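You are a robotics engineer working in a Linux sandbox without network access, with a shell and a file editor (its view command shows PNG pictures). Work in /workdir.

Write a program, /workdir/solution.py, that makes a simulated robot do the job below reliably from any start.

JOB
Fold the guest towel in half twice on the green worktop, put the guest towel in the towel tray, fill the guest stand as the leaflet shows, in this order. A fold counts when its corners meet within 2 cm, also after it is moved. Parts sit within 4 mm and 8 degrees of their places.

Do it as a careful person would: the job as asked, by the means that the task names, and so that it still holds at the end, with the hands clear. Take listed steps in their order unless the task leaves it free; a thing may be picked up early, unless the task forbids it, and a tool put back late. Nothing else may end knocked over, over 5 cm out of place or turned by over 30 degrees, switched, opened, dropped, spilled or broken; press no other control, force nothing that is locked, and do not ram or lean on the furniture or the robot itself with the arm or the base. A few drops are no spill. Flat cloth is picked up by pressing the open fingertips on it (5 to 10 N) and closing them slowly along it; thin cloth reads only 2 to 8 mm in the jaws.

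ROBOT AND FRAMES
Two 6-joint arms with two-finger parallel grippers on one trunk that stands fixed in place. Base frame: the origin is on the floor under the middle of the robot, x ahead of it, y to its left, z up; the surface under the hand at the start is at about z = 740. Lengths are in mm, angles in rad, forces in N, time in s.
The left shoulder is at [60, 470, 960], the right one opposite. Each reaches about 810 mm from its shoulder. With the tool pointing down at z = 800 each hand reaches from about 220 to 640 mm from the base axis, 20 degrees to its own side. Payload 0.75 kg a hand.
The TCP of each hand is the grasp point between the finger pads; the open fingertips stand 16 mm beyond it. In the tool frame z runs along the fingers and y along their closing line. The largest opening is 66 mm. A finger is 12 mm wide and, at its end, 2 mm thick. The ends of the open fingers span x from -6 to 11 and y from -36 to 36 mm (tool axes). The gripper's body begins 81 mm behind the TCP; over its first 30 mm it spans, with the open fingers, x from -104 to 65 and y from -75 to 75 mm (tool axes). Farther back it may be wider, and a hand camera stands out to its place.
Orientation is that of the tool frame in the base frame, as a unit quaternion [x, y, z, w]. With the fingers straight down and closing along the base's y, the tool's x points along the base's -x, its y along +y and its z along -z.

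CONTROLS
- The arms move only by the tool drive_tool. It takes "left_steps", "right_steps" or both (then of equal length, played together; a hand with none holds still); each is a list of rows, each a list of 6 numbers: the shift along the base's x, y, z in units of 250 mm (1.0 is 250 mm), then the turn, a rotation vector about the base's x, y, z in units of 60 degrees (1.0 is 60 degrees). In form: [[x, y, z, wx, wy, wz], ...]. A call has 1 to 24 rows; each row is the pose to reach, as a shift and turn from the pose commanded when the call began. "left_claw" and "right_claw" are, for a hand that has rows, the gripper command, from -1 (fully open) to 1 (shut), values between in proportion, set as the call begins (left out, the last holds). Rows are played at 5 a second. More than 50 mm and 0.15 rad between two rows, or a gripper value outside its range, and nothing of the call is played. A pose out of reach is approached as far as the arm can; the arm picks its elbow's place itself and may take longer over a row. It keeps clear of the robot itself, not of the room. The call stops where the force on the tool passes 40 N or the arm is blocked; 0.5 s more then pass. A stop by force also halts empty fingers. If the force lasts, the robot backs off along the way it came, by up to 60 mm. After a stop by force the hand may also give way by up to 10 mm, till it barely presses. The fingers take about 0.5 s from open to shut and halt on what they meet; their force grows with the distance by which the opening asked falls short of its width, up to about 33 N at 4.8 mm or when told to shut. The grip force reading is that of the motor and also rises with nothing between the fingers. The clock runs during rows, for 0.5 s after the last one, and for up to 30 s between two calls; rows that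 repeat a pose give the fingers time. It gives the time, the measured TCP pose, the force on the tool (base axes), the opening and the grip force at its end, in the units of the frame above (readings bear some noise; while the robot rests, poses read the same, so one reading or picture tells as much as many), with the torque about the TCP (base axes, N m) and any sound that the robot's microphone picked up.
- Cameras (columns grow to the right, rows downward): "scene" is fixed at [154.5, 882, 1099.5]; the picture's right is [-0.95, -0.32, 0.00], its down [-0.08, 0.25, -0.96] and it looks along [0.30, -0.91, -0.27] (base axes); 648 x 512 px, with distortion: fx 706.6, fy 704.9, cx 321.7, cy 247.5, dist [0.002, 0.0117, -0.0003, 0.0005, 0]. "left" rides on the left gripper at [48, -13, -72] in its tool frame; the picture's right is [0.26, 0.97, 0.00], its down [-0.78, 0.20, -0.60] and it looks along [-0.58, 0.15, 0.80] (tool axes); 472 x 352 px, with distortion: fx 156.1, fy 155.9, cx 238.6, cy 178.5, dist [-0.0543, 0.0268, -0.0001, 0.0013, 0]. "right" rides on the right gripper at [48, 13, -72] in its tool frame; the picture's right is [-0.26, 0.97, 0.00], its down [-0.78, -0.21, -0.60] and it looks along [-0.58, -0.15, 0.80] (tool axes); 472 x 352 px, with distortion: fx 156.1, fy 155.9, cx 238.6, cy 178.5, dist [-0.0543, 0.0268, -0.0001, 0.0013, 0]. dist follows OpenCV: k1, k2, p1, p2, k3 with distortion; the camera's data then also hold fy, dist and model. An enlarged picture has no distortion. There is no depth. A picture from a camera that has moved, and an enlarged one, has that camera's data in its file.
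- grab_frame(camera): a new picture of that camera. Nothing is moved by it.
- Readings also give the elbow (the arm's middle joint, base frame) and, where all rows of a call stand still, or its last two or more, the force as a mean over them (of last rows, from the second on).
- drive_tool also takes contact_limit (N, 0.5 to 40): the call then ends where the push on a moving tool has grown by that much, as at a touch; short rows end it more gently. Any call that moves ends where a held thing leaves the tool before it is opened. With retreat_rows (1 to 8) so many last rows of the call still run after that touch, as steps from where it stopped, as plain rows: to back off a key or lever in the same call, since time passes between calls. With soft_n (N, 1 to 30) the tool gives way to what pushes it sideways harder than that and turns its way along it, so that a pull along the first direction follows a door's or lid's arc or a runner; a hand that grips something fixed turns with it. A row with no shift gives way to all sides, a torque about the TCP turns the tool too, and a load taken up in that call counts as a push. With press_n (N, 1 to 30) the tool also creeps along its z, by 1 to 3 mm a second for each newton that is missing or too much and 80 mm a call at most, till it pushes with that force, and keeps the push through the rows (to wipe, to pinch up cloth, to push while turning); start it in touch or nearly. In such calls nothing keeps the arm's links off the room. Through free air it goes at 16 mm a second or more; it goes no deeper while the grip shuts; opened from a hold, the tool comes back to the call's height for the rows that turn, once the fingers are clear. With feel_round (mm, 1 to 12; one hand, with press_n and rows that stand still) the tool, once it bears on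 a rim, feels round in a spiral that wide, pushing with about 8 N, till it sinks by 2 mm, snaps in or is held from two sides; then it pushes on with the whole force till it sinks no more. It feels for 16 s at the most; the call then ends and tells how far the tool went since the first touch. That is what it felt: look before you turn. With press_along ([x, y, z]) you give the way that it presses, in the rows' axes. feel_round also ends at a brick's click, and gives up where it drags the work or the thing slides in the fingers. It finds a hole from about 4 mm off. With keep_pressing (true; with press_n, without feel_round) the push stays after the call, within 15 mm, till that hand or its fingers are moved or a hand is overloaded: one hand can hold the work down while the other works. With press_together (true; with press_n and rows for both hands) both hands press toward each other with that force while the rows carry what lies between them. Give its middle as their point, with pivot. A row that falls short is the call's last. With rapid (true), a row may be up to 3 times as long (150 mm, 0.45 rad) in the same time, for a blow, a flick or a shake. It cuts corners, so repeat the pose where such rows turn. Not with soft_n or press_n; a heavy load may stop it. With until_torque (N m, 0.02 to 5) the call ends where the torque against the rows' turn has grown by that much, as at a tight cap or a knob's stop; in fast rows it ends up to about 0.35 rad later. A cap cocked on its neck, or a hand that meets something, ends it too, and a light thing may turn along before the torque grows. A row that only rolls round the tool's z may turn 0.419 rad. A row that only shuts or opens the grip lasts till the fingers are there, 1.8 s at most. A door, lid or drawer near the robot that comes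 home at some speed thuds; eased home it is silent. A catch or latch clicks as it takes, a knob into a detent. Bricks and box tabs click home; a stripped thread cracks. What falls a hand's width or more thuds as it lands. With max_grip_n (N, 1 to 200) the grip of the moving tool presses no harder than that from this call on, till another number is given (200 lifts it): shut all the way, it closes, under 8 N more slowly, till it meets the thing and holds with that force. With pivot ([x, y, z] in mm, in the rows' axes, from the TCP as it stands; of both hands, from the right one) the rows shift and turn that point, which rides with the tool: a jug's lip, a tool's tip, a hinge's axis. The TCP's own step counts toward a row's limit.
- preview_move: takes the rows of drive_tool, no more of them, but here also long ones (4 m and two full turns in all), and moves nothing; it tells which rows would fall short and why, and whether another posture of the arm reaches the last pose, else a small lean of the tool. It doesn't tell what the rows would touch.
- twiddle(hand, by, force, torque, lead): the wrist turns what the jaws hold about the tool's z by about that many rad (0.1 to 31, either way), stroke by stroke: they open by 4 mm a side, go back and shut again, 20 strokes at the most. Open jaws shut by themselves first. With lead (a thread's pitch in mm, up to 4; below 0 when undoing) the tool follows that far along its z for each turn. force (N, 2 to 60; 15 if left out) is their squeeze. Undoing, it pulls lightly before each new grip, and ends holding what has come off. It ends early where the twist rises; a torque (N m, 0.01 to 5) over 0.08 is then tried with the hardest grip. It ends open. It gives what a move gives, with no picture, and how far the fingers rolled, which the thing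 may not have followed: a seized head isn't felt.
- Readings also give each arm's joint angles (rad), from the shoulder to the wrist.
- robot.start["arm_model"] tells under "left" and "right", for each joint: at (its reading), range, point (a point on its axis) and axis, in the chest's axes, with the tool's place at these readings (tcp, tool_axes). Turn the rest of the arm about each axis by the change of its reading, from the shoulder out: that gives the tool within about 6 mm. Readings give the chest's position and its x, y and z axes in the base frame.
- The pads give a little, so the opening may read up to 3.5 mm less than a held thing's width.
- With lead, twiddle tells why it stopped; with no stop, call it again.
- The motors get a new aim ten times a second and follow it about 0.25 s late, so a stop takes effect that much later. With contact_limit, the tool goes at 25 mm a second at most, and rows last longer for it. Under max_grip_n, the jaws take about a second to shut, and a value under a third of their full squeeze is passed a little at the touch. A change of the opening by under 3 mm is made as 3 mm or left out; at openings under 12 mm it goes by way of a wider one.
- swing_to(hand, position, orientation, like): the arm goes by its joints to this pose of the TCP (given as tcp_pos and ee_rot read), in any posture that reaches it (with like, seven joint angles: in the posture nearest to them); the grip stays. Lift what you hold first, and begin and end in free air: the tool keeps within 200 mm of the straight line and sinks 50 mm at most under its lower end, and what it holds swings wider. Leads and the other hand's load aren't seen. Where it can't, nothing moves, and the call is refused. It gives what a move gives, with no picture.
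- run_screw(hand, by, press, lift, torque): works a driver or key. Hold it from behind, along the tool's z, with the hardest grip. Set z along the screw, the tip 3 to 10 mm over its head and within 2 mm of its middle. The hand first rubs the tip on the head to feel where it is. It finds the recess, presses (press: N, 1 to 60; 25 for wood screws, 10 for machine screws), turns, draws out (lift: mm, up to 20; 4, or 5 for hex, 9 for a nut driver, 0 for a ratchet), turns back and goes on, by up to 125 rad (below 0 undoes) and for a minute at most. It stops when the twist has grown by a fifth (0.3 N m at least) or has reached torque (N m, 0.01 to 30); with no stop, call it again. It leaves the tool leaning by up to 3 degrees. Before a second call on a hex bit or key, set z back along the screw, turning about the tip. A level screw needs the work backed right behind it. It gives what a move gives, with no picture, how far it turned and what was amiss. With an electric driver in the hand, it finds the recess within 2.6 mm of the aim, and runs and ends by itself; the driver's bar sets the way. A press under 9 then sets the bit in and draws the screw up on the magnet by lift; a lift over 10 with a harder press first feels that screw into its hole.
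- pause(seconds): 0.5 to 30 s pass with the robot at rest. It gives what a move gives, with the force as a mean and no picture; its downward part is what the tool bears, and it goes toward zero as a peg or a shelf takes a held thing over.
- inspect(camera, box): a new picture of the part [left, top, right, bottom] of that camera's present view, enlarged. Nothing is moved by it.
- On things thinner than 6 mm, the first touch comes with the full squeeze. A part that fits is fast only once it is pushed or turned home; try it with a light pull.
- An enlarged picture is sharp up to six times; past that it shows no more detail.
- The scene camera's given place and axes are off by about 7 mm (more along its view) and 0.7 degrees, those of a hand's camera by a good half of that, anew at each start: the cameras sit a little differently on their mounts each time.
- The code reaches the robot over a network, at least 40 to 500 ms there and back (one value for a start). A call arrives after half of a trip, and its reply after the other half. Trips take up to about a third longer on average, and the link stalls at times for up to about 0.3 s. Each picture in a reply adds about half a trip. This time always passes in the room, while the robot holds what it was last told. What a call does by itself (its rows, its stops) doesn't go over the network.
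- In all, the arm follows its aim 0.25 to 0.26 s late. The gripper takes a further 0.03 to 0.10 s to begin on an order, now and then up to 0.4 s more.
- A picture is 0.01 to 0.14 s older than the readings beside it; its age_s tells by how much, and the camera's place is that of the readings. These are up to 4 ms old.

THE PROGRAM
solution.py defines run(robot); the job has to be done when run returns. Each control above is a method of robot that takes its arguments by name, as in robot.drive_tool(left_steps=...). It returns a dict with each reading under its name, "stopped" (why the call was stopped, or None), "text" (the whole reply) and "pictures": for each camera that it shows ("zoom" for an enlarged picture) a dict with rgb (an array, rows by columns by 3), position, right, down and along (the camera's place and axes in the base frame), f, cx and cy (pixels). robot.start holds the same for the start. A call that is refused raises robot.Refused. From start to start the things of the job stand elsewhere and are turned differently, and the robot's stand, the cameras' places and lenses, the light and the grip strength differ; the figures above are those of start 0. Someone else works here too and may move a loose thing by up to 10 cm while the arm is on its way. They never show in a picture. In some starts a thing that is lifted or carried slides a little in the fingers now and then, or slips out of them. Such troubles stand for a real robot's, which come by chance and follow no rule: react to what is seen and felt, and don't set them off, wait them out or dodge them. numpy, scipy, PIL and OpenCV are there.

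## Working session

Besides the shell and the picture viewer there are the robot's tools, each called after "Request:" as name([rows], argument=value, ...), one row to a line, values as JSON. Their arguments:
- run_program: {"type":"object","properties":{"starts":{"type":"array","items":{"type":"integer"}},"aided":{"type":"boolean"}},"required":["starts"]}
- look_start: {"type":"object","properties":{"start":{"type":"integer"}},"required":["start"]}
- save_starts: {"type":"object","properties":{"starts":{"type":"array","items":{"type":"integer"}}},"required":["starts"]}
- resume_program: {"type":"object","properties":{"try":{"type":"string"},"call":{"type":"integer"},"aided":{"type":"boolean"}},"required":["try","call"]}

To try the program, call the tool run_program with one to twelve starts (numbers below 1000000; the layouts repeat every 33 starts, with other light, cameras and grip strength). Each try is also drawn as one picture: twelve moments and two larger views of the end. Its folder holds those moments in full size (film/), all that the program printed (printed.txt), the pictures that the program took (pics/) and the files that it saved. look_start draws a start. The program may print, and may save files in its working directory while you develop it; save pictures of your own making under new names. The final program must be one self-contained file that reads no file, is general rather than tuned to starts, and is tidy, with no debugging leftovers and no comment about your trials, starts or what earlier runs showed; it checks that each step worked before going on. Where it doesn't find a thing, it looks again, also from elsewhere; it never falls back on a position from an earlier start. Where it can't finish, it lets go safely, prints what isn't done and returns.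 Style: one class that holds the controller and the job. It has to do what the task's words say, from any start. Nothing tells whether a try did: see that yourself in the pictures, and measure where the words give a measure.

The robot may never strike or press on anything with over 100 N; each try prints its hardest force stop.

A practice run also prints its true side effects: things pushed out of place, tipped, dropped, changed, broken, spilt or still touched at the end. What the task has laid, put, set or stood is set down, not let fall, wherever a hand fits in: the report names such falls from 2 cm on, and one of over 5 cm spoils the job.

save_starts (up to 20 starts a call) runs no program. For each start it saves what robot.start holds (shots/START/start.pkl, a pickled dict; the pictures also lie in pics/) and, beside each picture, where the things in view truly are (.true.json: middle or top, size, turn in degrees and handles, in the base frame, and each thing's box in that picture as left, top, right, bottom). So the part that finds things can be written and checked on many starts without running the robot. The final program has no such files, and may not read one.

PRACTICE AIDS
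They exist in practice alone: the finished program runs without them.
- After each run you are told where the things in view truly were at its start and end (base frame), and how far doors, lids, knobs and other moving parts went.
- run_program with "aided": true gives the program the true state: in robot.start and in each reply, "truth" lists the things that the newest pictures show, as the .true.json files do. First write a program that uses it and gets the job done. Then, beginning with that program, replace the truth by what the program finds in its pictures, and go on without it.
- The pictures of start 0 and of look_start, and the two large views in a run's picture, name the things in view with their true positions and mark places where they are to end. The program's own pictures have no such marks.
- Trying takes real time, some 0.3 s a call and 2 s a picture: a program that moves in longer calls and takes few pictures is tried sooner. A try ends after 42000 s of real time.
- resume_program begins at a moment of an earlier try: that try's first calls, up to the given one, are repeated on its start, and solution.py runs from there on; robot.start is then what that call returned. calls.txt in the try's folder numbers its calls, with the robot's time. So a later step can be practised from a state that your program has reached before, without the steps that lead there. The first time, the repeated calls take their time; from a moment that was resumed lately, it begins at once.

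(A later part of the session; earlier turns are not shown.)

```bash
cd /workdir; ls; ls src dev; wc -l src/*.py; cat src/00_head.py src/10_motion.py
```

```text
dev
pics
runs
shots
solution.py
src
start0
view
dev:
__pycache__
build.sh
c1.py
c2.py
d1.py
e1.py
e2.py
e3.py
ed.py
edges.pkl
f1.py
fr.pkl
g1.py
g2.py
g3.py
h.py
hc.py
held.pkl
hf.py
hs.py
hv.py
job.py
kin.py
lay.py
lib0.py
m.py
mont.py
mv.py
o.sh
old24.py
ov.py
p1.py
p2.py
pnp.py
ps.py
q.py
r1.py
rp.py
s1.py
sol26.py
sol28.py
src_v1
t1.py
t10.py
t11.py
t12.py
t13.py
t2.py
t3.py
t4.py
t5.py
t6.py
t7.py
t8.py
t9.py
tl.py
u.py
v1.py
v2.py
v3.py
v4.py
v5.py
var.txt
w1.py

src:
00_head.py
10_motion.py
20_vision.py
30_survey.py
40_cloth_vision.py
50_parts.py
60_towel.py
  214 src/00_head.py
  254 src/10_motion.py
  387 src/20_vision.py
   92 src/30_survey.py
  130 src/40_cloth_vision.py
  262 src/50_parts.py
  366 src/60_towel.py
 1705 total
"""Folds the guest towel twice, lays it in the tray and fills the guest stand."""
import re
from types import SimpleNamespace as Bag

import cv2
import numpy as np
from scipy import ndimage
from scipy.spatial.transform import Rotation

Trouble = RuntimeError         # a step that didn't work and may be tried again

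HANDS = ("left", "right")
SIDES = {"left": 1, "right": -1}
UP = np.array([0.0, 0.0, 1.0])
TABLE = 740.0                  # height of the worktop
CLOTH = TABLE + 4.0            # height of the towel lying flat

# The towel, and how it is handled
LONG, SHORT = 400.0, 280.0
INSET = 22.0                   # from a corner to where the fingers take a hem
BITE = 24.0                    # how much of the cloth's length a grip takes up
HANGER = np.array([385.0, -115.0, 1395.0])  # where the right hand lets the towel hang

# The arm
JOINTS = [0, 1, 3, 4, 5, 6]    # the readings that belong to real joints
HAND_LENGTH = 200.0            # wrist to TCP
ARM_LENGTH = 606.0             # shoulder to wrist, stretched
ARM_REACH = 582.0              # the part of that which is used
TIP = 16.0                     # fingertips beyond the TCP
OPEN = 66.0
JOINT_PLAY = np.array([2.0, 19.0, 6.0, 2.2, 1.5, 1.5]) / 1000
TILTS = np.arange(0, 0.8, 0.11)  # leans with which a part may be held
ASIDE = (0, 1.2, 1.6, 1.6, 2.2, 2.2, 2.2)  # how far from the aim a part is tried, one time after the other
PART_GRIP, FULL_GRIP = 22, 200
BEAM_FRONT, BEAM_TOP = 178.0, 872.0  # the robot's low crossbeam, with a margin

# How far the readings may be from the truth. For an arm: joint offsets, sag of shoulder, elbow and wrist,
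# shift and turn of the hand, shift of the base. For the scene camera: shift and turn.
ARM_DOUBT = np.r_[.012, .02, .03, .03, .05, .04, .015, .015, .03, 2.5, 1.5, 1.5, .007, .007, .007, 2, 2, 2]
SCENE_DOUBT = np.r_[6, 6, 6, .009, .009, .009]
CAMERA_SLOTS = {"left": np.arange(18), "right": np.arange(18, 36), "scene": np.arange(36, 42)}

# Colours, as stretches of (log red/green, log blue/green) measured from the worktop's green
COLOURS = {
    "green": ((-.04, -.04), (.01, .01)), "pale": ((.14, .17), (.18, -.01)), "lime": ((-.02, -.24), (-.1, -.5)),
    "teal": ((-.35, .14), (-1.1, .14)), "blue": ((-.05, .45), (-.55, .78)), "purple": ((.32, .45), (.6, .85)),
    "red": ((.75, .04), (1.4, -.08)), "orange": ((.56, -.1), (.85, -.6)), "wood": ((.36, -.28), (.55, -.85)),
    "yellow": ((.28, -.6), (.42, -1.8)),
}
LABEL = {name: i for i, name in enumerate([*COLOURS, "dark", "hidden"])}

# The view from above: its corner, its cells and their size
MAP_CORNER, MAP_SHAPE, CELL = np.array([90.0, -900.0]), (400, 840), 2.0
MAP_POINTS = np.indices(MAP_SHAPE).transpose(1, 2, 0) * CELL + MAP_CORNER

# Where the left and the right hand look from: place, yaw and tilt
SURVEY = [
    (((410, 370, 980), 0.3, 0.45), ((370, -90, 990), 0.7, 0.35)),
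    (((340, 90, 980), -0.7, 0.35), ((440, -400, 980), -0.2, 0.5)),
    (((320, 220, 970), -0.1, 0.0), ((320, -170, 970), 0.2, 0.0)),
]
FURTHER_LOOKS = [
    (((300, 520, 950), 0.3, 0.0), ((500, -130, 930), 0.9, 0.45)),
    (((500, 150, 930), -0.6, 0.4), ((300, -500, 960), -0.3, 0.0)),
    (((480, 430, 930), -0.5, 0.3), ((290, -30, 930), 0.4, 0.1)),
]


def unit(v):
    v = np.asarray(v, float)
    return v / (np.linalg.norm(v, axis=-1, keepdims=True) + 1e-12)


def length(v):
    return np.linalg.norm(v, axis=-1)


def turn(rotvec):
    return cv2.Rodrigues(np.asarray(rotvec, float))[0]


def rotvec(matrix):
    return Rotation.from_matrix(matrix).as_rotvec()


def heading(angle):
    return np.array([np.cos(angle), np.sin(angle), 0.0])


def bearing(v):
    return np.arctan2(v[1], v[0])


def wrap(angle, period=2 * np.pi):
    return (angle + period / 2) % period - period / 2


def at(xy, z):
    return np.array([xy[0], xy[1], z], float)


def tool_axes(yaw, tilt=0.0, toward=None):
    """Fingers down, camera facing `yaw`, then leaned by `tilt` toward a heading."""
    toward = yaw if toward is None else toward
    return turn(heading(toward - np.pi / 2) * tilt) @ turn(UP * yaw) @ np.diag([-1.0, 1.0, -1.0])


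def ring(z, radius, half=(0, 0), middle=(0, 0)):
    """A level circle, or with `half` a rectangle with rounded corners."""
    angles = (np.arange(32) + 0.5) * np.pi / 16
    spokes = np.c_[np.cos(angles), np.sin(angles)]
    return np.c_[middle + spokes * radius + np.sign(spokes) * half, np.full(32, float(z))]


def solid(low, high, radius, half=(0, 0), top_radius=None, rounding=0.0):
    """Points whose hull is an upright cylinder, cone or box, its lower and upper edges rounded."""
    steps = np.unique(np.array([(0.08, 0.62), (0.62, 0.08)]) * rounding, axis=0)
    return np.vstack([ring(low + rise, radius - inset, half) for rise, inset in steps]
                     + [ring(high - drop, (top_radius or radius) - inset, half) for drop, inset in steps[::-1]])


def project(view, points):
    seen = (points - view.pos) @ view.rot.T
    return seen[..., :2] / np.maximum(seen[..., 2:], 5.0) * view.focal + view.centre


def on_level(view, pixels, z):
    """Where the rays through these pixels meet the height z."""
    flat = (np.asarray(pixels, float) - view.centre) / view.focal
    rays = np.concatenate([flat, np.ones_like(flat[..., :1])], -1) @ view.rot
    return view.pos + rays * (z - view.pos[2]) / np.minimum(rays[..., 2:], -1e-3)


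def to_cells(points):
    return (np.asarray(points)[..., :2] - MAP_CORNER) / CELL


def from_cells(cells):
    return np.asarray(cells) * CELL + MAP_CORNER


def sample(image, pixels, smooth=False, outside=0):
    pixels = np.asarray(pixels, np.float32)
    return cv2.remap(image, pixels, None, cv2.INTER_LINEAR if smooth else cv2.INTER_NEAREST,
                     borderMode=cv2.BORDER_CONSTANT, borderValue=outside)


def paint(shape, outlines):
    """A mask of the convex hulls of these sets of (column, row) points."""
    mask = np.zeros(shape, np.uint8)
    for points in outlines:
        hull = cv2.convexHull(np.round(np.clip(points, -4000, 4000) * 8).astype(np.int32))
        cv2.fillConvexPoly(mask, hull, 1, shift=3)
    return mask > 0


def grow(mask, cells):
    return cv2.distanceTransform((~mask).astype(np.uint8), cv2.DIST_L2, 5) <= cells


def largest(mask):
    patches, _ = ndimage.label(mask)
    return mask & (patches == np.argmax(np.r_[0, np.bincount(patches.ravel())[1:]]))


def box_points(xs, ys, zs):
    return np.stack(np.meshgrid(xs, ys, zs), -1).reshape(-1, 3)


FINGER_POINTS = 84


def hand_shape(opening):
    """Points on the fingers, the rail, the camera and the block opposite it, in the tool frame."""
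    across, outside, depth = box_points((-1, 0, 1), (0, 1), np.arange(0, 80, 13.0)).T
    finger = np.c_[across * (6 + 0.36 * depth), opening / 2 + outside * (2.5 + 0.37 * depth), TIP - depth]
    return np.vstack([finger, finger * [1, -1, 1], box_points((-32, 0, 32), np.linspace(-76, 76, 9), -81),
                      box_points((42, 65), (-28, 0, 28), (-60, -85)), box_points((-65, -90, -115), (-27, 0, 27), -92)])


def miniature(colour, x, *blends):
    return dict(colours=[colour], trim=["pale", "dark"], blends=list(blends), glossy=True,
                pieces=[solid(0, 58, 13, rounding=2.6), solid(55, 75, 10.1, rounding=1.4)],
                seat=("stand", x, 39.3, POCKET_FLOOR), pinch=(45, 14))


# The stand's pockets, in its own frame (x to the right, y to the back), and the things on the worktop. The parts
# are listed in the leaflet's order, each with its seat (on what, and where) and its pinch (how high on the part
# and how far up the fingers).
POCKET_FLOOR, STAND_TOP = 8.0, 22.0
POCKETS = [ring(20.4, 13.8, middle=(x, 39.3)) for x in (-78, -26, 26, 78)] + [
    ring(20.4, 25.1, middle=(-68, -27)), ring(20.4, 22.1, middle=(72, -27)), ring(20.4, 3, (14.4, 24.4), (4.3, -27))]
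THINGS = {
    "stand": dict(colours=["wood"], pieces=[solid(0.4, STAND_TOP, 0.5, (103.1, 62.1))], pockets=POCKETS, turns=True,
                  load=["blue", "yellow", "red", "purple", "lime", "pale", "teal", "dark"]),
    "tray": dict(colours=["pale"], pieces=[solid(2.6, 25, 12, (90, 120), 15)], turns=True, load=["orange"]),
    "blue miniature": miniature("blue", -78, "teal"),
    "yellow miniature": miniature("yellow", -26, "wood"),
    "red miniature": miniature("red", 26, "orange"),
    "purple miniature": miniature("purple", 78),
    "soap": dict(colours=["lime"], pieces=[solid(0, 28, 4.6, (11.4, 21.4), rounding=4.6)], turns=True,
                 seat=("stand", 4.3, -27, POCKET_FLOOR), pinch=(24, 5)),
    "tumbler": dict(colours=["pale", "dark"], pieces=[solid(0, 71.6, 23.1, top_radius=25.3)],
                    seat=("stand", -68, -27, POCKET_FLOOR), pinch=(56, 12)),
    "cotton pot": dict(colours=["pale"], trim=["dark"], pieces=[solid(0.2, 41.7, 20.9, top_radius=21.3)],
                       seat=("stand", 72, -27, POCKET_FLOOR), pinch=(31, 9)),
    "tumbler cover": dict(colours=["teal"], pieces=[solid(0.3, 13.7, 28.1, top_radius=28.3)],
                          seat=("tumbler", 0, 0, 62.0), pinch=(9, 4.5)),
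    "pot lid": dict(colours=["dark"], trim=["pale"], pieces=[solid(0, 13.7, 23.8)],
                    seat=("cotton pot", 0, 0, 32.0), pinch=(9, 4.5)),
}
PARTS = [name for name, form in THINGS.items() if "seat" in form]




class Job:
    def __init__(self, robot):
        self.robot = robot
        self.state = robot.start
        self.arms = {hand: self.read_arm(hand) for hand in HANDS}
        self.things = {}
        for i, (name, form) in enumerate(THINGS.items()):
            form = {"trim": [], "blends": [], "load": [], "pockets": [], "turns": False, "glossy": False, **form}
            self.things[name] = Bag(name=name, slots=42 + 3 * i + np.arange(3), base=TABLE, known=False, seated=False, moves=0,
                                    size=np.vstack(form["pieces"]).max(0) + 0.4, **form)
        self.held = {}
        # One estimate for the errors of the readings and the places (x, y, turn) of the things
        doubt = np.r_[ARM_DOUBT, ARM_DOUBT, SCENE_DOUBT, np.ones(3 * len(THINGS))]
        self.estimate, self.spread = np.zeros(len(doubt)), np.diag(doubt ** 2)
        self.green = {}
        self.ground = self.bench = None

    # ------------------------------------------------------------------ kinematics

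    def read_arm(self, hand):
        model = self.robot.start["arm_model"][hand]
        chest = np.array(self.robot.start["chest position"])
        points = np.array(model["point"])[JOINTS] + chest
        return Bag(zero=np.array(model["at"])[JOINTS], points=points, shoulder=points[1],
                   axes=unit(np.array(model["axis"])[JOINTS]), limits=np.array(model["range"])[JOINTS],
                   tcp=np.array(model["tcp"]) + chest, tool=turn(rotvec(np.array(model["tool_axes"]).T)),
                   lag=np.zeros(6), mount=np.zeros(3), looked_from=None)

    def chain(self, hand, q):
        """Pose of the TCP at these joint angles, and its Jacobian."""
        arm = self.arms[hand]
        rot, shift = np.eye(3), np.zeros(3)
        axes, points = np.empty((6, 3)), np.empty((6, 3))
        for i in range(6):
            axes[i], points[i] = rot @ arm.axes[i], rot @ arm.points[i] + shift
            rot = rot @ turn(arm.axes[i] * (q[i] - arm.zero[i]))
            shift = points[i] - rot @ arm.points[i]
        tcp = rot @ arm.tcp + shift
        return tcp, rot @ arm.tool, np.vstack([np.cross(axes, tcp - points).T, axes.T])

    def solve(self, hand, pos, rot, q, chain):
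        q = np.array(q, float)
        for _ in range(25):
            p, r, jac = chain(hand, q)
            scale = np.array([1, 1, 1, 200, 200, 200.0])
            miss = np.r_[pos - p, rotvec(rot @ r.T)] * scale
            if length(miss) < 0.02:
                break
            jac = jac * scale[:, None]
            step = np.linalg.solve(jac.T @ jac + 25 * np.eye(6), jac.T @ miss)
            q += step * min(1.0, 0.3 / np.abs(step).max())
            q[2] = max(q[2], 0.5)
        return q

    def joints(self, hand):
        """The joint readings, sharpened with the finer reading of the TCP."""
        rot = Rotation.from_quat(self.state[hand + "_ee_rot"]).as_matrix()
        q = np.array(self.state[hand + "_joint angles"])[JOINTS]
        p, r, jac = self.chain(hand, q)
        miss = np.array(self.state[hand + "_tcp_pos"]) - p
        return q + jac[:3].T @ np.linalg.solve(jac[:3] @ jac[:3].T + 400 * np.eye(3), miss)

    @staticmethod
    def error_model(rot, jac):
        """The shift and turn of the hand for each of the arm's errors."""
        hinges = jac[:, [1, 2, 4]]
        load = (hinges[2] - 100 * np.cross(hinges[3:].T, rot[:, 2])[:, 2]) / [400, 300, 100]
        return np.hstack([jac, hinges * load, np.kron(np.eye(2), rot), np.eye(6)[:, :3]])

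    def true_chain(self, hand, q):
        pos, rot, jac = self.chain(hand, q)
        error = self.error_model(rot, jac) @ self.estimate[CAMERA_SLOTS[hand]]
        return pos + error[:3], turn(error[3:]) @ rot, jac

    def pose(self, hand):
        return self.true_chain(hand, self.joints(hand))[:2]

    def width(self, hand):
        return self.state[hand + "_gripper_width"]

    def stretch(self, hand, pos, rot):
        return length(pos - HAND_LENGTH * rot[..., 2] - self.arms[hand].shoulder)

    def reaches(self, hand, pos, rot, most=ARM_REACH):
        """Whether the arm gets to these poses, clear of its own shoulder and of the crossbeam."""
        arm = pos - HAND_LENGTH * rot[..., 2] - self.arms[hand].shoulder
        points = pos[..., None, :] + hand_shape(OPEN)[FINGER_POINTS:] @ np.swapaxes(rot, -1, -2)
        return ((length(arm) <= most) & (length(arm[..., :2]) >= 160) & (pos[..., 0] > BEAM_FRONT + 25)
                & ((points[..., 0] > BEAM_FRONT) | (points[..., 2] > BEAM_TOP)).all(-1))

    def wrist_bend(self, hand, pos, rot):
        """How far the tool points below the forearm's line. Near zero the wrist can't steer."""
        arm = pos - HAND_LENGTH * rot[..., 2] - self.arms[hand].shoulder
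        slope = np.arcsin(unit(arm)[..., 2]) - np.arccos(np.minimum(length(arm) / ARM_LENGTH, 1))
        return slope - np.arctan2(rot[..., 2, 2], (rot[..., :2, 2] * unit(arm[..., :2])).sum(-1))

    def outward(self, hand, pos):
        return bearing(pos[:2] - self.arms[hand].shoulder[:2])

    # ------------------------------------------------------------------ motion

    def call(self, control, **arguments):
        reply = getattr(self.robot, control)(**arguments)
        if "clock" in reply:
            self.state = reply
        return reply

    def plan_rows(self, paths, pace):
        """Poses along the waypoints, as many for each hand, at most `pace` mm apart."""
        here = {hand: self.pose(hand) for hand in paths}
        rows = {hand: [] for hand in paths}
        for stage in zip(*paths.values()):
            legs = {}
            for hand, (pos, rot) in zip(paths, stage):
                rot = here[hand][1] if rot is None else rot
                legs[hand] = (*here[hand], pos - here[hand][0], rotvec(rot @ here[hand][1].T))
                here[hand] = (pos, rot)
            count = max(max(length(leg[2]) / pace, length(leg[3]) / 0.11) for leg in legs.values())
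            count = max(1, int(np.ceil(count - 0.05)))
            for hand, (pos, rot, shift, spin) in legs.items():
                rows[hand] += [(pos + shift * k / count, turn(spin * k / count) @ rot) for k in range(1, count + 1)]
        return rows

    def commands(self, hand, poses):
        """Rows for these poses, each joint led by the slack that its friction eats."""
        arm = self.arms[hand]
        q = turned_at = self.joints(hand)
        lag = arm.lag.copy()
        base_pos, base_rot, _ = self.chain(hand, q + lag)
        rows, lags = [], []
        for pos, rot in poses:
            q = self.solve(hand, pos, rot, q, self.true_chain)
            play = JOINT_PLAY.copy()
            play[1] *= 0.3 + 0.7 * length((pos - 140 * rot[:, 2] - arm.shoulder)[:2]) / 480
            moved = np.abs(q - turned_at) > 0.0012
            lag = np.where(moved, np.sign(q - turned_at) * play, lag)
            turned_at = np.where(moved, q, turned_at)
            p, r, _ = self.chain(hand, q + lag)
            rows.append(np.r_[(p - base_pos) / 250, rotvec(r @ base_rot.T) / np.radians(60)])
            lags.append(lag)
        return np.array(rows), lags

    def follow(self, paths, pace=30.0, hold=0, grip=None, **options):
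        """Moves one or both hands through true poses."""
        poses = self.plan_rows(paths, pace)
        poses = {hand: rows + rows[-1:] * hold for hand, rows in poses.items()}
        while True:
            planned = {hand: self.commands(hand, rows[:20]) for hand, rows in poses.items()}
            steps = np.stack([np.vstack([np.zeros(6), rows]) for rows, _ in planned.values()])
            gaps = np.diff(steps, axis=1)
            parts = np.ceil(np.maximum(length(gaps[..., :3]) * 250 / 48, length(gaps[..., 3:]) * np.radians(60) / 0.14)
                            .max(0) + 1e-6).astype(int)
            used = max(1, int((np.cumsum(parts) <= 24).sum()))
            arguments = dict(options)
            for hand, rows in zip(planned, steps):
                rows = [rows[i] + (rows[i + 1] - rows[i]) * (k + 1) / parts[i] for i in range(used) for k in range(parts[i])]
                arguments[hand + "_steps"] = np.round(rows[:24], 5).tolist()
                if grip and hand in grip:
                    arguments[hand + "_claw"] = float(np.clip(1 - 2 * grip[hand] / OPEN, -1, 1))
            reply = self.call("drive_tool", **arguments)
            short = re.search(r"out of reach.*?row (\d+).*?short by ([\d.]+) mm.*", reply["text"])
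            if short:
                used = min(used, int((np.cumsum(parts) < int(short[1])).sum()) + 1)
            for hand in planned:
                self.arms[hand].lag = np.zeros(6) if reply["stopped"] or short else planned[hand][1][used - 1]
            poses = {hand: rows[used:] for hand, rows in poses.items()}
            if reply["stopped"] or short and float(short[2]) > (30 if poses[hand] else 15):
                raise Trouble(reply["stopped"] or "a pose is out of reach")
            if not poses[hand]:
                return

    def move(self, hand, *waypoints, rot=None, grip=None, **options):
        self.follow({hand: [(np.array(p, float), rot) for p in waypoints]},
                    grip=None if grip is None else {hand: grip}, **options)

    def route(self, hand, pos, rot, height):
        """Waypoints up to a height, across and down to a pose, round the shoulder and within the wrist's roll."""
        start, start_rot = self.pose(hand)
        ends = [(at(start, max(start[2], height)), start_rot), (at(pos, max(pos[2], height)), rot)]
        middle = (ends[0][0] + ends[1][0]) / 2
        middle[0] = max(middle[0], min(320, middle[0] + 0.3 * length(start - pos)))
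        yaws, tilts = [], []
        for p, r in ends:
            yaws.append(wrap(bearing(r[:, 1] + np.cross(UP, -r[:, 0])) - np.pi / 2 - self.outward(hand, p)))
            tilts.append(np.arccos(-r[2, 2]))
        if abs(yaws[0] - yaws[1]) > 1.2:
            half_way = tool_axes(self.outward(hand, middle) + np.mean(yaws), np.mean(tilts))
        else:
            half_way = turn(rotvec(rot @ start_rot.T) / 2) @ start_rot
        stages = [(ends[0], height - start[2] > 3), ((middle, half_way), length(start - pos) > 60 or abs(yaws[0] - yaws[1]) > 1.2),
                  (ends[1], height - pos[2] > 3), ((pos, rot), True)]
        return [self.within_reach(hand, *stage) for stage, needed in stages if needed]

    def within_reach(self, hand, pos, rot):
        """The pose, leaned outward about the TCP as far as the arm needs."""
        axis = np.cross(heading(self.outward(hand, pos)), UP)
        for lean in np.arange(0, 1.3, 0.03):
            if self.stretch(hand, pos, turn(axis * lean) @ rot) <= ARM_REACH + 8:
                break
        return pos, turn(axis * lean) @ rot

    def travel(self, goals, height=TABLE + 130, hold=2, **options):
        height = max([height] + [TABLE + 105 + held.thing.pinch[0] for held in self.held.values()])
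        routes = {hand: self.route(hand, *goal, height) for hand, goal in goals.items()}
        count = max(map(len, routes.values()))
        self.follow({hand: way + way[-1:] * (count - len(way)) for hand, way in routes.items()},
                    **{"pace": 45, "hold": hold, **options})

    def rest(self, *hands):
        """Takes the hands out of the way, each to its own side."""
        goals = {hand: (np.array([290, 430 * SIDES[hand], 1000.0]), tool_axes(0, 0.1)) for hand in hands}
        goals = {hand: goal for hand, goal in goals.items() if length(goal[0] - self.pose(hand)[0]) > 25}
        if goals:
            self.travel(goals, grip={hand: OPEN for hand in goals if hand not in self.held})

    def nudged(self, hand, pos, rot, beyond):
        """A pose close to a nearby one that spares the big joints small moves, in which they would stick and jump.

        The wrist makes up for them, so that the point `beyond` mm under the TCP still gets to its place.
        """
        q = self.joints(hand)
        here, here_rot, jac = self.true_chain(hand, q)
        spin, lever, scale = rotvec(rot @ here_rot.T), -beyond * UP, np.array([1, 1, 0.3, 35, 35, 35])
        miss = np.r_[pos - here + np.cross(spin, lever), spin] * scale
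        jac = np.vstack([jac[:3] + np.cross(jac[3:].T, lever).T, jac[3:]]) * scale[:, None]
        step = np.linalg.lstsq(jac, miss, 1e-3)[0]
        going_on = step[1] * self.arms[hand].lag[1] > 0
        free = np.abs(step) >= [0.006, 0.0015 if going_on else 0.005, 0.012, 0, 0, 0]
        step[:] = 0
        step[free] = np.linalg.lstsq(jac[:, free], miss, 1e-3)[0]
        return self.true_chain(hand, q + step)[:2]

    def settle(self, goals, within=1.0, tries=3, beyond=TIP, **options):
        """Corrects until the point `beyond` mm under each TCP rests where these poses would have it."""
        for _ in range(tries):
            off = {}
            for hand, (pos, rot) in goals.items():
                here, here_rot = self.pose(hand)
                spin = rotvec(rot @ here_rot.T)
                if length((pos - here - np.cross(spin, beyond * UP)) * [1, 1, 0.4]) > within or length(spin) > 0.05:
                    off[hand] = [self.nudged(hand, pos, rot, beyond) if length(spin) < 0.1 else (pos, rot)]
            if not off:
                return
            self.follow(off, **{"pace": 5, "hold": 1, **options})

    def stay(self, hands, rows=2, grip=None, **options):
        """A call whose rows stand still: for the fingers, or for pressing."""
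        for hand in hands:
            options[hand + "_steps"] = [[0.0] * 6] * rows
            if grip is not None:
                options[hand + "_claw"] = float(np.clip(1 - 2 * grip / OPEN, -1, 1))
        return self.call("drive_tool", **options)
```

```bash
cd /workdir; cat src/60_towel.py
```

```text
    # ------------------------------------------------------------------ making room

    def choose_bench(self):
        """Where and along which heading to fold: clear of what stays put, with all grips within reach."""
        centres = box_points(np.arange(380, 541, 8.0), np.arange(-260, 101, 8.0), TABLE)
        cloth = box_points(np.linspace(-120, 130, 11), np.linspace(-150, 150, 13), 5)
        options = []
        for way in np.arange(0.3, 1.01, 0.1):
            frame = turn(UP * way).T
            points = centres[:, None] + cloth @ frame
            margin = sample(self.ground.margin.astype(np.float32), to_cells(points)[..., ::-1])
            room = np.minimum(self.clearance(points, PARTS + ["towel"]), np.where(margin > 0, margin, -60)).min(1)
            merit = 40 * (1 - np.exp(-room / 25)) - 0.1 * length(centres - (430, -80, TABLE)) - 15 * abs(way - 0.6)
            for hand, place, heading_off in (("left", (-90, 118), 0), ("right", (-80, -118), 0),
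                                             ("left", (90, 115), -np.pi / 2), ("right", (-85, 135), -np.pi / 2)):
                rot = self.hem_axes(way + heading_off, SIDES[hand], 0.12, 0.38)
                for lift in (0, 30):
                    merit -= 30 * ~self.reaches(hand, centres + at(place, lift) @ frame - TIP * rot[:, 2], rot)
            options.append(Bag(middle=centres[merit.argmax()], way=way, merit=merit.max(), room=room[merit.argmax()]))
        return max(options, key=lambda option: option.merit)

    def out_of_the_way(self, points, thing, spare=15.0):
        """Whether the thing, at these points, is safe from the cloth and from the hands that fold it."""
        tall = thing.size[2] > 20
        local = np.abs((points - self.bench.middle) @ turn(UP * self.bench.way))[..., :2]
        gap = length(np.maximum(local - (110, 140), 0)) - (105 if tall else 55)
        swept = np.vstack([np.argwhere(self.ground.towel), to_cells(ring(0, 50, middle=HANGER[:2]))])
        around = ndimage.distance_transform_edt(~paint(MAP_SHAPE, [swept[:, ::-1]])) * CELL
        cells = tuple(np.moveaxis(np.clip(to_cells(points).astype(int), 0, np.array(MAP_SHAPE) - 1), -1, 0))
        return np.minimum(gap, around[cells] - (45 if tall else 20)) > thing.size[1] + spare

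    def clear_bench(self):
        """Sets the parts aside that stand where the towel is to be handled."""
        for _ in range(2 * len(PARTS)):
            things = [thing for thing in map(self.things.get, PARTS)
                      if thing.known and not self.out_of_the_way(self.place_of(thing)[0], thing, 0)]
            if not things:
                return
            thing = max(things, key=lambda one: self.plan_detour(one, self.out_of_the_way).worth + 0.1 * one.size[2])
            self.bring(thing, lambda: self.out_of_the_way(self.place_of(thing)[0], thing, 0),
                       lambda: self.plan_parking(thing))

    def plan_parking(self, thing):
        plan = self.plan_detour(thing, self.out_of_the_way)
        return plan if plan.merit > -10 else self.plan_detour(thing)

    # ------------------------------------------------------------------ holding cloth

    @staticmethod
    def hem_axes(way, side, roll, tilt):
        """Fingers that close along a heading, the hand leaned back by `roll` and to its camera's side by `tilt`."""
        return turn(np.cross(heading(way), UP) * roll) @ tool_axes(way - side * np.pi / 2, tilt)

    def hem_pose(self, hand, tips, way, roll=0.0, tilt=0.3, side=None):
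        """The pose with the fingertips at a point, leaned otherwise where reach or the crossbeam ask for it."""
        for eased in np.arange(roll, roll - 0.7, -0.05):
            rot = self.hem_axes(way, side or SIDES[hand], eased, tilt)
            rot = self.within_reach(hand, tips - TIP * rot[:, 2], rot)[1]
            if self.reaches(hand, tips - TIP * rot[:, 2], rot, ARM_LENGTH):
                break
        return tips - TIP * rot[:, 2], rot

    def edge_pose(self, hand, edge, way, opening, roll, tilt, side=None):
        """The pose with one fingertip on the worktop just outside an edge and the other on the cloth."""
        tips = edge + heading(way) * (opening / 2 * np.cos(roll) - 5) + UP * opening / 2 * np.sin(roll)
        pos, rot = self.hem_pose(hand, tips, way, roll, tilt, side)
        return pos + UP * 6 * abs(rot[2, 0]), rot

    def top_pose(self, hand, point, yaws, opening):
        """The pose with both fingertips on the cloth, at the first of these yaws that can be had."""
        for yaw in yaws:
            for tilt in np.arange(0, 0.76, 0.04):
                rot = tool_axes(yaw, tilt)
                pos = at(point, TABLE + 6 * np.sin(tilt)) - TIP * rot[:, 2]
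                if (self.reaches(hand, pos + np.outer((0, 40), UP), rot).all()
                        and self.hand_clearance(pos + 5 * UP, rot, opening, ["towel"]) > 0):
                    return pos, rot
        return None

    def holds_cloth(self, hand):
        return 0.5 < self.width(hand) < 25

    def pinch(self, poses, opening, hover=18):
        """Presses the fingertips down, shuts them and lifts. Lets go again unless every hand has cloth."""
        def above(*heights):
            return {hand: [(pos + UP * height, rot) for height in heights] for hand, (pos, rot) in poses.items()}

        self.follow(above(hover + 17, hover), grip=dict.fromkeys(poses, opening), hold=1, max_grip_n=FULL_GRIP)
        self.settle({hand: way[0] for hand, way in above(hover).items()}, 1.5)
        self.follow(above(hover / 3), pace=6, hold=1)
        self.stay(poses, 7, press_n=7, press_along=[0, 0, -1])
        self.note("pressed", [(self.pose(h)[0] - poses[h][0]).round(1) for h in poses], pic=False)  # DEBUG
        self.stay(poses, 3, grip=0, press_n=7, press_along=[0, 0, -1])
        try:
            self.carry(above(35), pace=15, hold=1)
            self.note("pinched")  # DEBUG
            return True
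        except Trouble:
            self.note("missed")  # DEBUG
            self.follow(above(8), pace=15)
            self.stay(poses, 2, grip=opening + 6)
            self.follow(above(50))
            return False

    def carry(self, paths, **options):
        self.follow(paths, **options)
        if not all(map(self.holds_cloth, paths)):
            raise Trouble("the towel slipped out")

    def abreast(self, hem, span, *stages):
        """Paths for the two hands side by side. A stage is (ahead of the hem, above the worktop, roll)."""
        ahead, left = heading(hem.way), heading(hem.way + np.pi / 2)
        return {hand: [self.hem_pose(hand, hem.middle + left * side * span / 2 + ahead * far + UP * high, hem.way, roll)
                       for far, high, roll in stages] for hand, side in SIDES.items()}

    def bench_line(self, ahead, left=0.0):
        return Bag(middle=self.bench.middle + turn(UP * self.bench.way) @ (ahead, left, 0), way=self.bench.way)

    def let_towel_down(self):
        """Lays down what the hands still hold, drawn out so that its lower end lies free, and opens them."""
        holders = [hand for hand in HANDS if self.holds_cloth(hand)]
        self.rest(*[hand for hand in HANDS if hand not in holders])
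        poses = {hand: self.pose(hand) for hand in holders}
        if len(holders) == 1 and poses[holders[0]][0][2] > TABLE + 70:
            hand = holders[0]
            points = [self.bench_line(far).middle + UP * high for far, high in ((-120, 500), (-90, 380), (130, 150), (90, 60))]
            self.follow({hand: [self.within_reach(hand, p, tool_axes(self.outward(hand, p))) for p in points]}, pace=25)
        elif holders:
            self.follow({hand: [self.within_reach(hand, at(pos, min(pos[2], TABLE + 70)), tool_axes(bearing(rot[:, 1]) - np.pi / 2, 0.35))]
                         for hand, (pos, rot) in poses.items()})
        if holders:
            self.stay(holders, 2, grip=OPEN)
        self.rest(*HANDS)

    # ------------------------------------------------------------------ opening the towel out

    def heap_end(self, earlier=None):
        """The towel's middle, and a pose to pinch it just inside its farthest end that the right hand gets at."""
        points = MAP_POINTS[self.ground.towel]
        if not len(points):
            raise Trouble("the towel isn't to be seen")
        middle = at(points.mean(0), TABLE)
        worth = length(points - middle[:2]) + (0 if earlier is None else 25 * (length(points - earlier[:2]) < 40))
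        for _ in range(8):
            tip = at(points[worth.argmax()], TABLE)
            inward = unit(at(points[length(points - tip[:2]) < 80].mean(0), TABLE) - tip)
            pose = self.top_pose("right", tip + 45 * inward, self.outward("right", tip) + np.array([0, 0.6, -0.6]), 56)
            if pose:
                return Bag(middle=middle, tip=tip, inward=inward, pose=pose)
            worth[length(points - tip[:2]) < 60] = 0
        raise Trouble("the towel is out of reach")

    def lift_heap(self):
        """Hangs the towel from the right hand by one of its ends."""
        self.rest("left")
        for attempt in range(6):
            end = self.heap_end()
            self.travel({"right": self.viewpoint("right", end.tip + 45 * end.inward, 130)}, grip={"right": OPEN})
            seen = self.see_towel("right") is not None
            before, end = end, self.heap_end(end.tip)
            if not seen or length(end.tip - before.tip) > 25:
                self.travel({"right": self.viewpoint("right", end.middle, 280)})
                self.see_towel("right")
            elif self.pinch({"right": (end.pose[0] + end.inward * (0, 8, -6)[attempt % 3], end.pose[1])}, 56, 26):
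                break
        else:
            raise Trouble("the fingers don't get hold of the towel")
        pos = self.pose("right")[0]
        points = pos + 55 * UP, at(end.middle, TABLE + 260), at((end.middle + HANGER) / 2, TABLE + 480), HANGER
        self.carry({"right": [self.within_reach("right", p, tool_axes(self.outward("right", p))) for p in points]})

    def take_lowest_corner(self):
        """The lowest point of a hanging towel is a corner. The left hand takes it from the side."""
        def pose(point, back, aside, up, tilt=1.5):
            return point + turn(UP * way) @ (-back, aside, up), tool_axes(way, tilt)

        way, tip = -np.pi / 2, HANGER - 435 * UP
        self.follow({"left": [pose(tip, 230, 40, 60, 0.7)]}, grip={"left": OPEN}, pace=45, max_grip_n=FULL_GRIP)
        for way in -np.pi / 2 + np.array([0, 0.45, -0.2, 0.25]):
            top = self.pose("right")[0]
            information = np.diag([1.0, 1.0, 1e-4]) / 200
            pull = information @ tip
            for back, aside, up in ((200, 50, 5), (105, -45, 25), (55, 0, 27)):
                self.follow({"left": [pose(tip, back, aside, up)]}, hold=4, grip={"left": OPEN})
                origin, ray = self.lowest_ray(top)
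                across = (np.eye(3) - np.outer(ray, ray)) * (125 / (back + 72)) ** 2
                information, pull = information + across, pull + across @ origin
                tip = np.linalg.solve(information, pull)
                self.note("tip", tip, pic=None)  # DEBUG
                if not 385 < top[2] - tip[2] < 510 or length((top - tip)[:2]) > 150:
                    raise Trouble("the towel doesn't hang by an end")
            self.follow({"left": [pose(tip, 45, 0, 27), pose(tip, -8, 0, 27)]}, pace=20, hold=1)
            self.stay(["left"], 3, grip=0)
            self.note("took")  # DEBUG
            if not self.holds_cloth("right"):
                raise Trouble("the towel slipped out")
            if self.holds_cloth("left"):
                return
        raise Trouble("the fingers miss the hanging corner")

    def take_second_corner(self):
        """Draws the towel over the worktop by its diagonal, which lays the two free corners out, and takes the nearer."""
        (low, _), (high, _) = self.pose("left"), self.pose("right")
        reach, way = length(high - low), self.bench.way / 2
        ahead, right = heading(way), heading(way - np.pi / 2)
        start = self.bench.middle - 85 * ahead - 205 * right + 290 * UP
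        stages = [(low + (start - low) * part, slope, slack, tilt) for part, slope, slack, tilt in
                  ((0.25, 0.4, -12, 1.3), (0.5, 0.8, -12, 1.1), (0.75, 1.2, -8, 0.9), (1, np.pi / 2, 0, 0.7))]
        stages += [(start + ahead * far - UP * drop, np.pi / 2, 0, 0.6) for far, drop in ((-40, 45), (0, 100), (70, 165), (160, 200))]
        for part, options in ((stages[:4], dict(hold=3)), (stages[4:], dict(hold=1, pace=20))):
            lefts = [self.within_reach("left", p, tool_axes(way - np.pi / 2, tilt)) for p, _, _, tilt in part]
            rights = [p + (right * np.sin(slope) + UP * np.cos(slope)) * (reach + slack) for p, slope, slack, _ in part]
            rights = [self.within_reach("right", p, tool_axes(self.outward("right", p), 0.4)) for p in rights]
            self.carry({"left": lefts, "right": rights}, **options)
        self.move("right", rights[-1][0] - 25 * right - 35 * UP, hold=1)
        self.stay(["right"], 2, grip=OPEN)
        corner = self.pose("left")[0]
        flap = corner + 120 * right - 150 * ahead
        for attempt in range(3):
            self.travel({"right": self.viewpoint("right", flap, 200, way + 0.3 + 0.3 * attempt)}, grip={"right": OPEN})
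            outline = self.see_towel("right")
            self.note("crown", [(int(length(c.tip - corner)), round(c.flaw, 1)) for c in self.flat_corners(outline)] if outline else None)  # DEBUG
            flaps = [one for one in (self.flat_corners(outline) if outline else [])
                     if 185 < length(one.tip - corner) < 290 and one.flaw < 7]
            if flaps:
                pose = self.top_pose("right", flaps[0].tip + (38, 44, 34)[attempt] * flaps[0].inward, [bearing(flaps[0].inward)], 44)
                if pose and self.pinch({"right": pose}, 44):
                    return
        raise Trouble("no second corner is to be had")

    def spread_out(self):
        """Hangs the towel by the two corners and lays its lower half out flat. Returns the lower hem."""
        line, span = self.bench_line(-110), 215
        rising = self.abreast(line, span, (130, 200, 0), (-15, 420, 0))
        rising["right"][0] = self.abreast(line, 90, (20, 180, 0))["right"][0]
        self.carry(rising, hold=4)
        self.note("edge")  # DEBUG
        self.carry(self.abreast(line, span, (-15, 395, 0), (8, 355, 0), (200, 170, 0), (215, 90, 0), (200, 35, 0)), pace=20, hold=1)
        self.stay(HANDS, 2, grip=50)
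        self.follow(self.abreast(line, span, (190, 100, 0)))
        return Bag(**vars(self.bench_line(-90)), width=SHORT)

    # ------------------------------------------------------------------ folding

    def look_down(self, middle, way):
        """Both hands' outlines of the towel, from its two sides."""
        self.follow(self.abreast(Bag(middle=middle, way=way), 230, (0, 190, 0)), hold=2, grip=dict.fromkeys(HANDS, OPEN))
        return [self.see_towel(hand) for hand in HANDS]

    def find_hem(self, hem):
        """The pair of clean corners, a hem's width apart, that is most like the hem expected."""
        outlines = self.look_down(hem.middle + 40 * heading(hem.way), hem.way)
        corners = [corner for outline in outlines if outline for corner in self.flat_corners(outline)]
        self.note("dump", [(c.tip[:2].astype(int).tolist(), round(c.flaw, 1)) for c in corners])  # DEBUG
        options = []
        for left in corners:
            for right in corners:
                found = self.hem_between(left.tip, right.tip)
                skew = max(abs(wrap(bearing(one.inward) - found.way + side * np.pi / 4)) for one, side in ((left, 1), (right, -1)))
                if abs(found.width - hem.width) < 18 and abs(wrap(found.way - hem.way)) < 0.7 and skew < 0.3:
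                    options.append((left.flaw + right.flaw, found))
        if not options:
            raise Trouble("the towel's hem doesn't lie flat")
        return min(options, key=lambda option: option[0])[1]

    def take_hem(self, find, opening, roll, tilt):
        """Both hands take the hem that `find` gives, each close to a corner."""
        for _ in range(5):
            hem = find()
            span = hem.width - 2 * INSET
            self.follow(self.abreast(hem, max(span, 200), (15, 150, 0)))
            self.follow(self.abreast(hem, span + 20, (15, 75, 0)), hold=2, grip=dict.fromkeys(HANDS, opening))
            corners = self.see_corners(hem, 22)
            self.note("hover", corners, pic=None)  # DEBUG
            if all(corner is not None for corner in corners):
                hem = self.hem_between(*corners)
                poses = {hand: self.edge_pose(hand, corner + INSET * unit(hem.middle - corner), hem.way, opening, roll, tilt)
                         for hand, corner in zip(HANDS, corners)}
                if self.pinch(poses, opening):
                    return hem
        raise Trouble("the fingers don't get hold of the hem")

    def fold(self, hem, size, sense, roll, height):
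        """Hangs the cloth by the hem, lays its lower half down and brings the hem back over to the lower corners.

        With sense 1 the crease ends up on the far side, with -1 on the near side.
        """
        span, hang, half = hem.width - 2 * INSET, size - BITE, size / 2
        self.carry(self.abreast(hem, span, (half / 2, 0.55 * hang, 0), (half / 2, hang + 20, 0)))
        foot = Bag(**vars(self.bench_line(-sense * half / 2)), width=hem.width)
        self.carry(self.abreast(self.bench_line(-sense * half / 2, -sense * self.V.get("pre", 10)), span, (-40 * sense, hang + 22, 0)), hold=5, pace=25)
        self.note("hang")  # DEBUG
        stages = (45, hang - 18, 0), (half + 45, hang - half - 12, 0), (0.8 * half, 0.6 * half, 0.2 * roll)
        self.carry(self.abreast(foot, span, *[(sense * far, high, lean) for far, high, lean in stages]), pace=20)
        for far, high, lean, within in ((BITE + 50, 65, 0.6 * roll, 60), (BITE + 14, height + 18, roll, 25)):
            self.carry(self.abreast(foot, span, (sense * far, high, lean)), pace=15, hold=2)
            corners = self.see_corners(foot, within, sense)
            self.note("back", corners)  # DEBUG
            if all(corner is not None for corner in corners):
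                foot = self.hem_between(*corners)
            elif within > 30:
                raise Trouble("the lower corners don't lie flat")
        self.carry(self.abreast(foot, span, (sense * BITE, height, roll)), pace=10, hold=1)
        self.note("end")  # DEBUG
        self.stay(HANDS, 2, grip=44)
        self.follow(self.abreast(foot, span + 10, (sense * (BITE - 15), height + 12, roll), (sense * (BITE - 25), height + 50, roll)), pace=20)
        return Bag(middle=foot.middle + heading(foot.way) * sense * half / 2, way=foot.way)

    def measure_fold(self, sheet, size):
        """Where the folded towel lies. It is no bigger than it should be only if its corners meet."""
        for _ in range(2):
            before, sheet = sheet, self.sheet(self.look_down(sheet.middle, sheet.way), sheet.way)
            if length(sheet.middle - before.middle) < 35:
                break
        self.note("sheet", sheet)  # DEBUG
        if (np.abs(sheet.size - size) > (20, 30)).any() or sheet.fill < 0.8:
            raise Trouble("the towel's corners don't meet")
        return sheet

    def fold_twice(self, hem):
        def left_edge():
            vars(sheet).update(vars(self.measure_fold(sheet, (LONG / 2, SHORT))))
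            way = sheet.way - np.pi / 2
            return Bag(middle=sheet.middle - heading(way) * sheet.size[1] / 2, way=way, width=sheet.size[0])

        sheet = self.fold(self.take_hem(lambda: self.find_hem(hem), 36, 0.1, 0.35), LONG, 1, 0.5, 18)
        sheet = self.fold(self.take_hem(left_edge, 40, 0.15, 0.4), SHORT, -1, self.V.get("roll", -0.2), 24)
        return sheet

    # ------------------------------------------------------------------ the tray

    def stow(self, pack):
        """Takes the folded towel by its open end and draws it into the tray."""
        hand, tray, size, roll = "right", self.things["tray"], LONG / 2, 0.25

        def path(origin, way, *stages):
            return {hand: [self.hem_pose(hand, origin + heading(way) * far + UP * high, way, lean, 0.0, 1)
                           for far, high, lean in stages]}

        for _ in range(4):
            pack = self.measure_fold(pack, (SHORT / 2, size))
            way = pack.way + np.pi / 2
            edge = pack.middle - heading(way) * pack.size[1] / 2
            self.rest("left")
            self.follow(path(edge, way, (20, 110, 0)), hold=2)
            if length(self.sheet([self.see_towel(hand, TABLE + 12)], pack.way).middle - pack.middle) > 15:
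                continue
            if self.pinch({hand: self.edge_pose(hand, edge, way, 50, roll, 0.0, 1)}, 50, 28):
                break
        else:
            raise Trouble("the fingers don't get hold of the folded towel")
        hang = size - 30
        self.carry(path(edge, way, (30, 50, roll), (0.4 * size, 0.7 * hang, 0), (0.6 * size, hang + 55, 0)), pace=20, hold=2)
        self.note("lift")  # DEBUG
        middle, rot = self.place_of(tray)
        way = bearing(rot[:, 1] * np.sign(rot[0, 1]))
        end = middle + heading(way) * (size / 2 + 5) + 4 * UP
        self.carry(path(end, way, (15, hang + 55, 0)), pace=25, hold=4)
        self.note("over")  # DEBUG
        self.carry(path(end, way, (15, hang + 8, 0), (-50, hang - 22, roll), (-0.8 * hang, 0.35 * hang, roll),
                        (25 - size, 22, roll)), pace=15, hold=2)
        self.stay([hand], 2, grip=50)
        self.follow(path(end, way, (17 - size, 47, roll), (10 - size, 85, roll)), pace=20)
        self.travel({hand: self.viewpoint(hand, middle, 240)}, grip={hand: OPEN})
        self.note("stowed", self.sheet([self.see_towel(hand, TABLE + 20)], way), self.place_of(tray)[0])  # DEBUG
```

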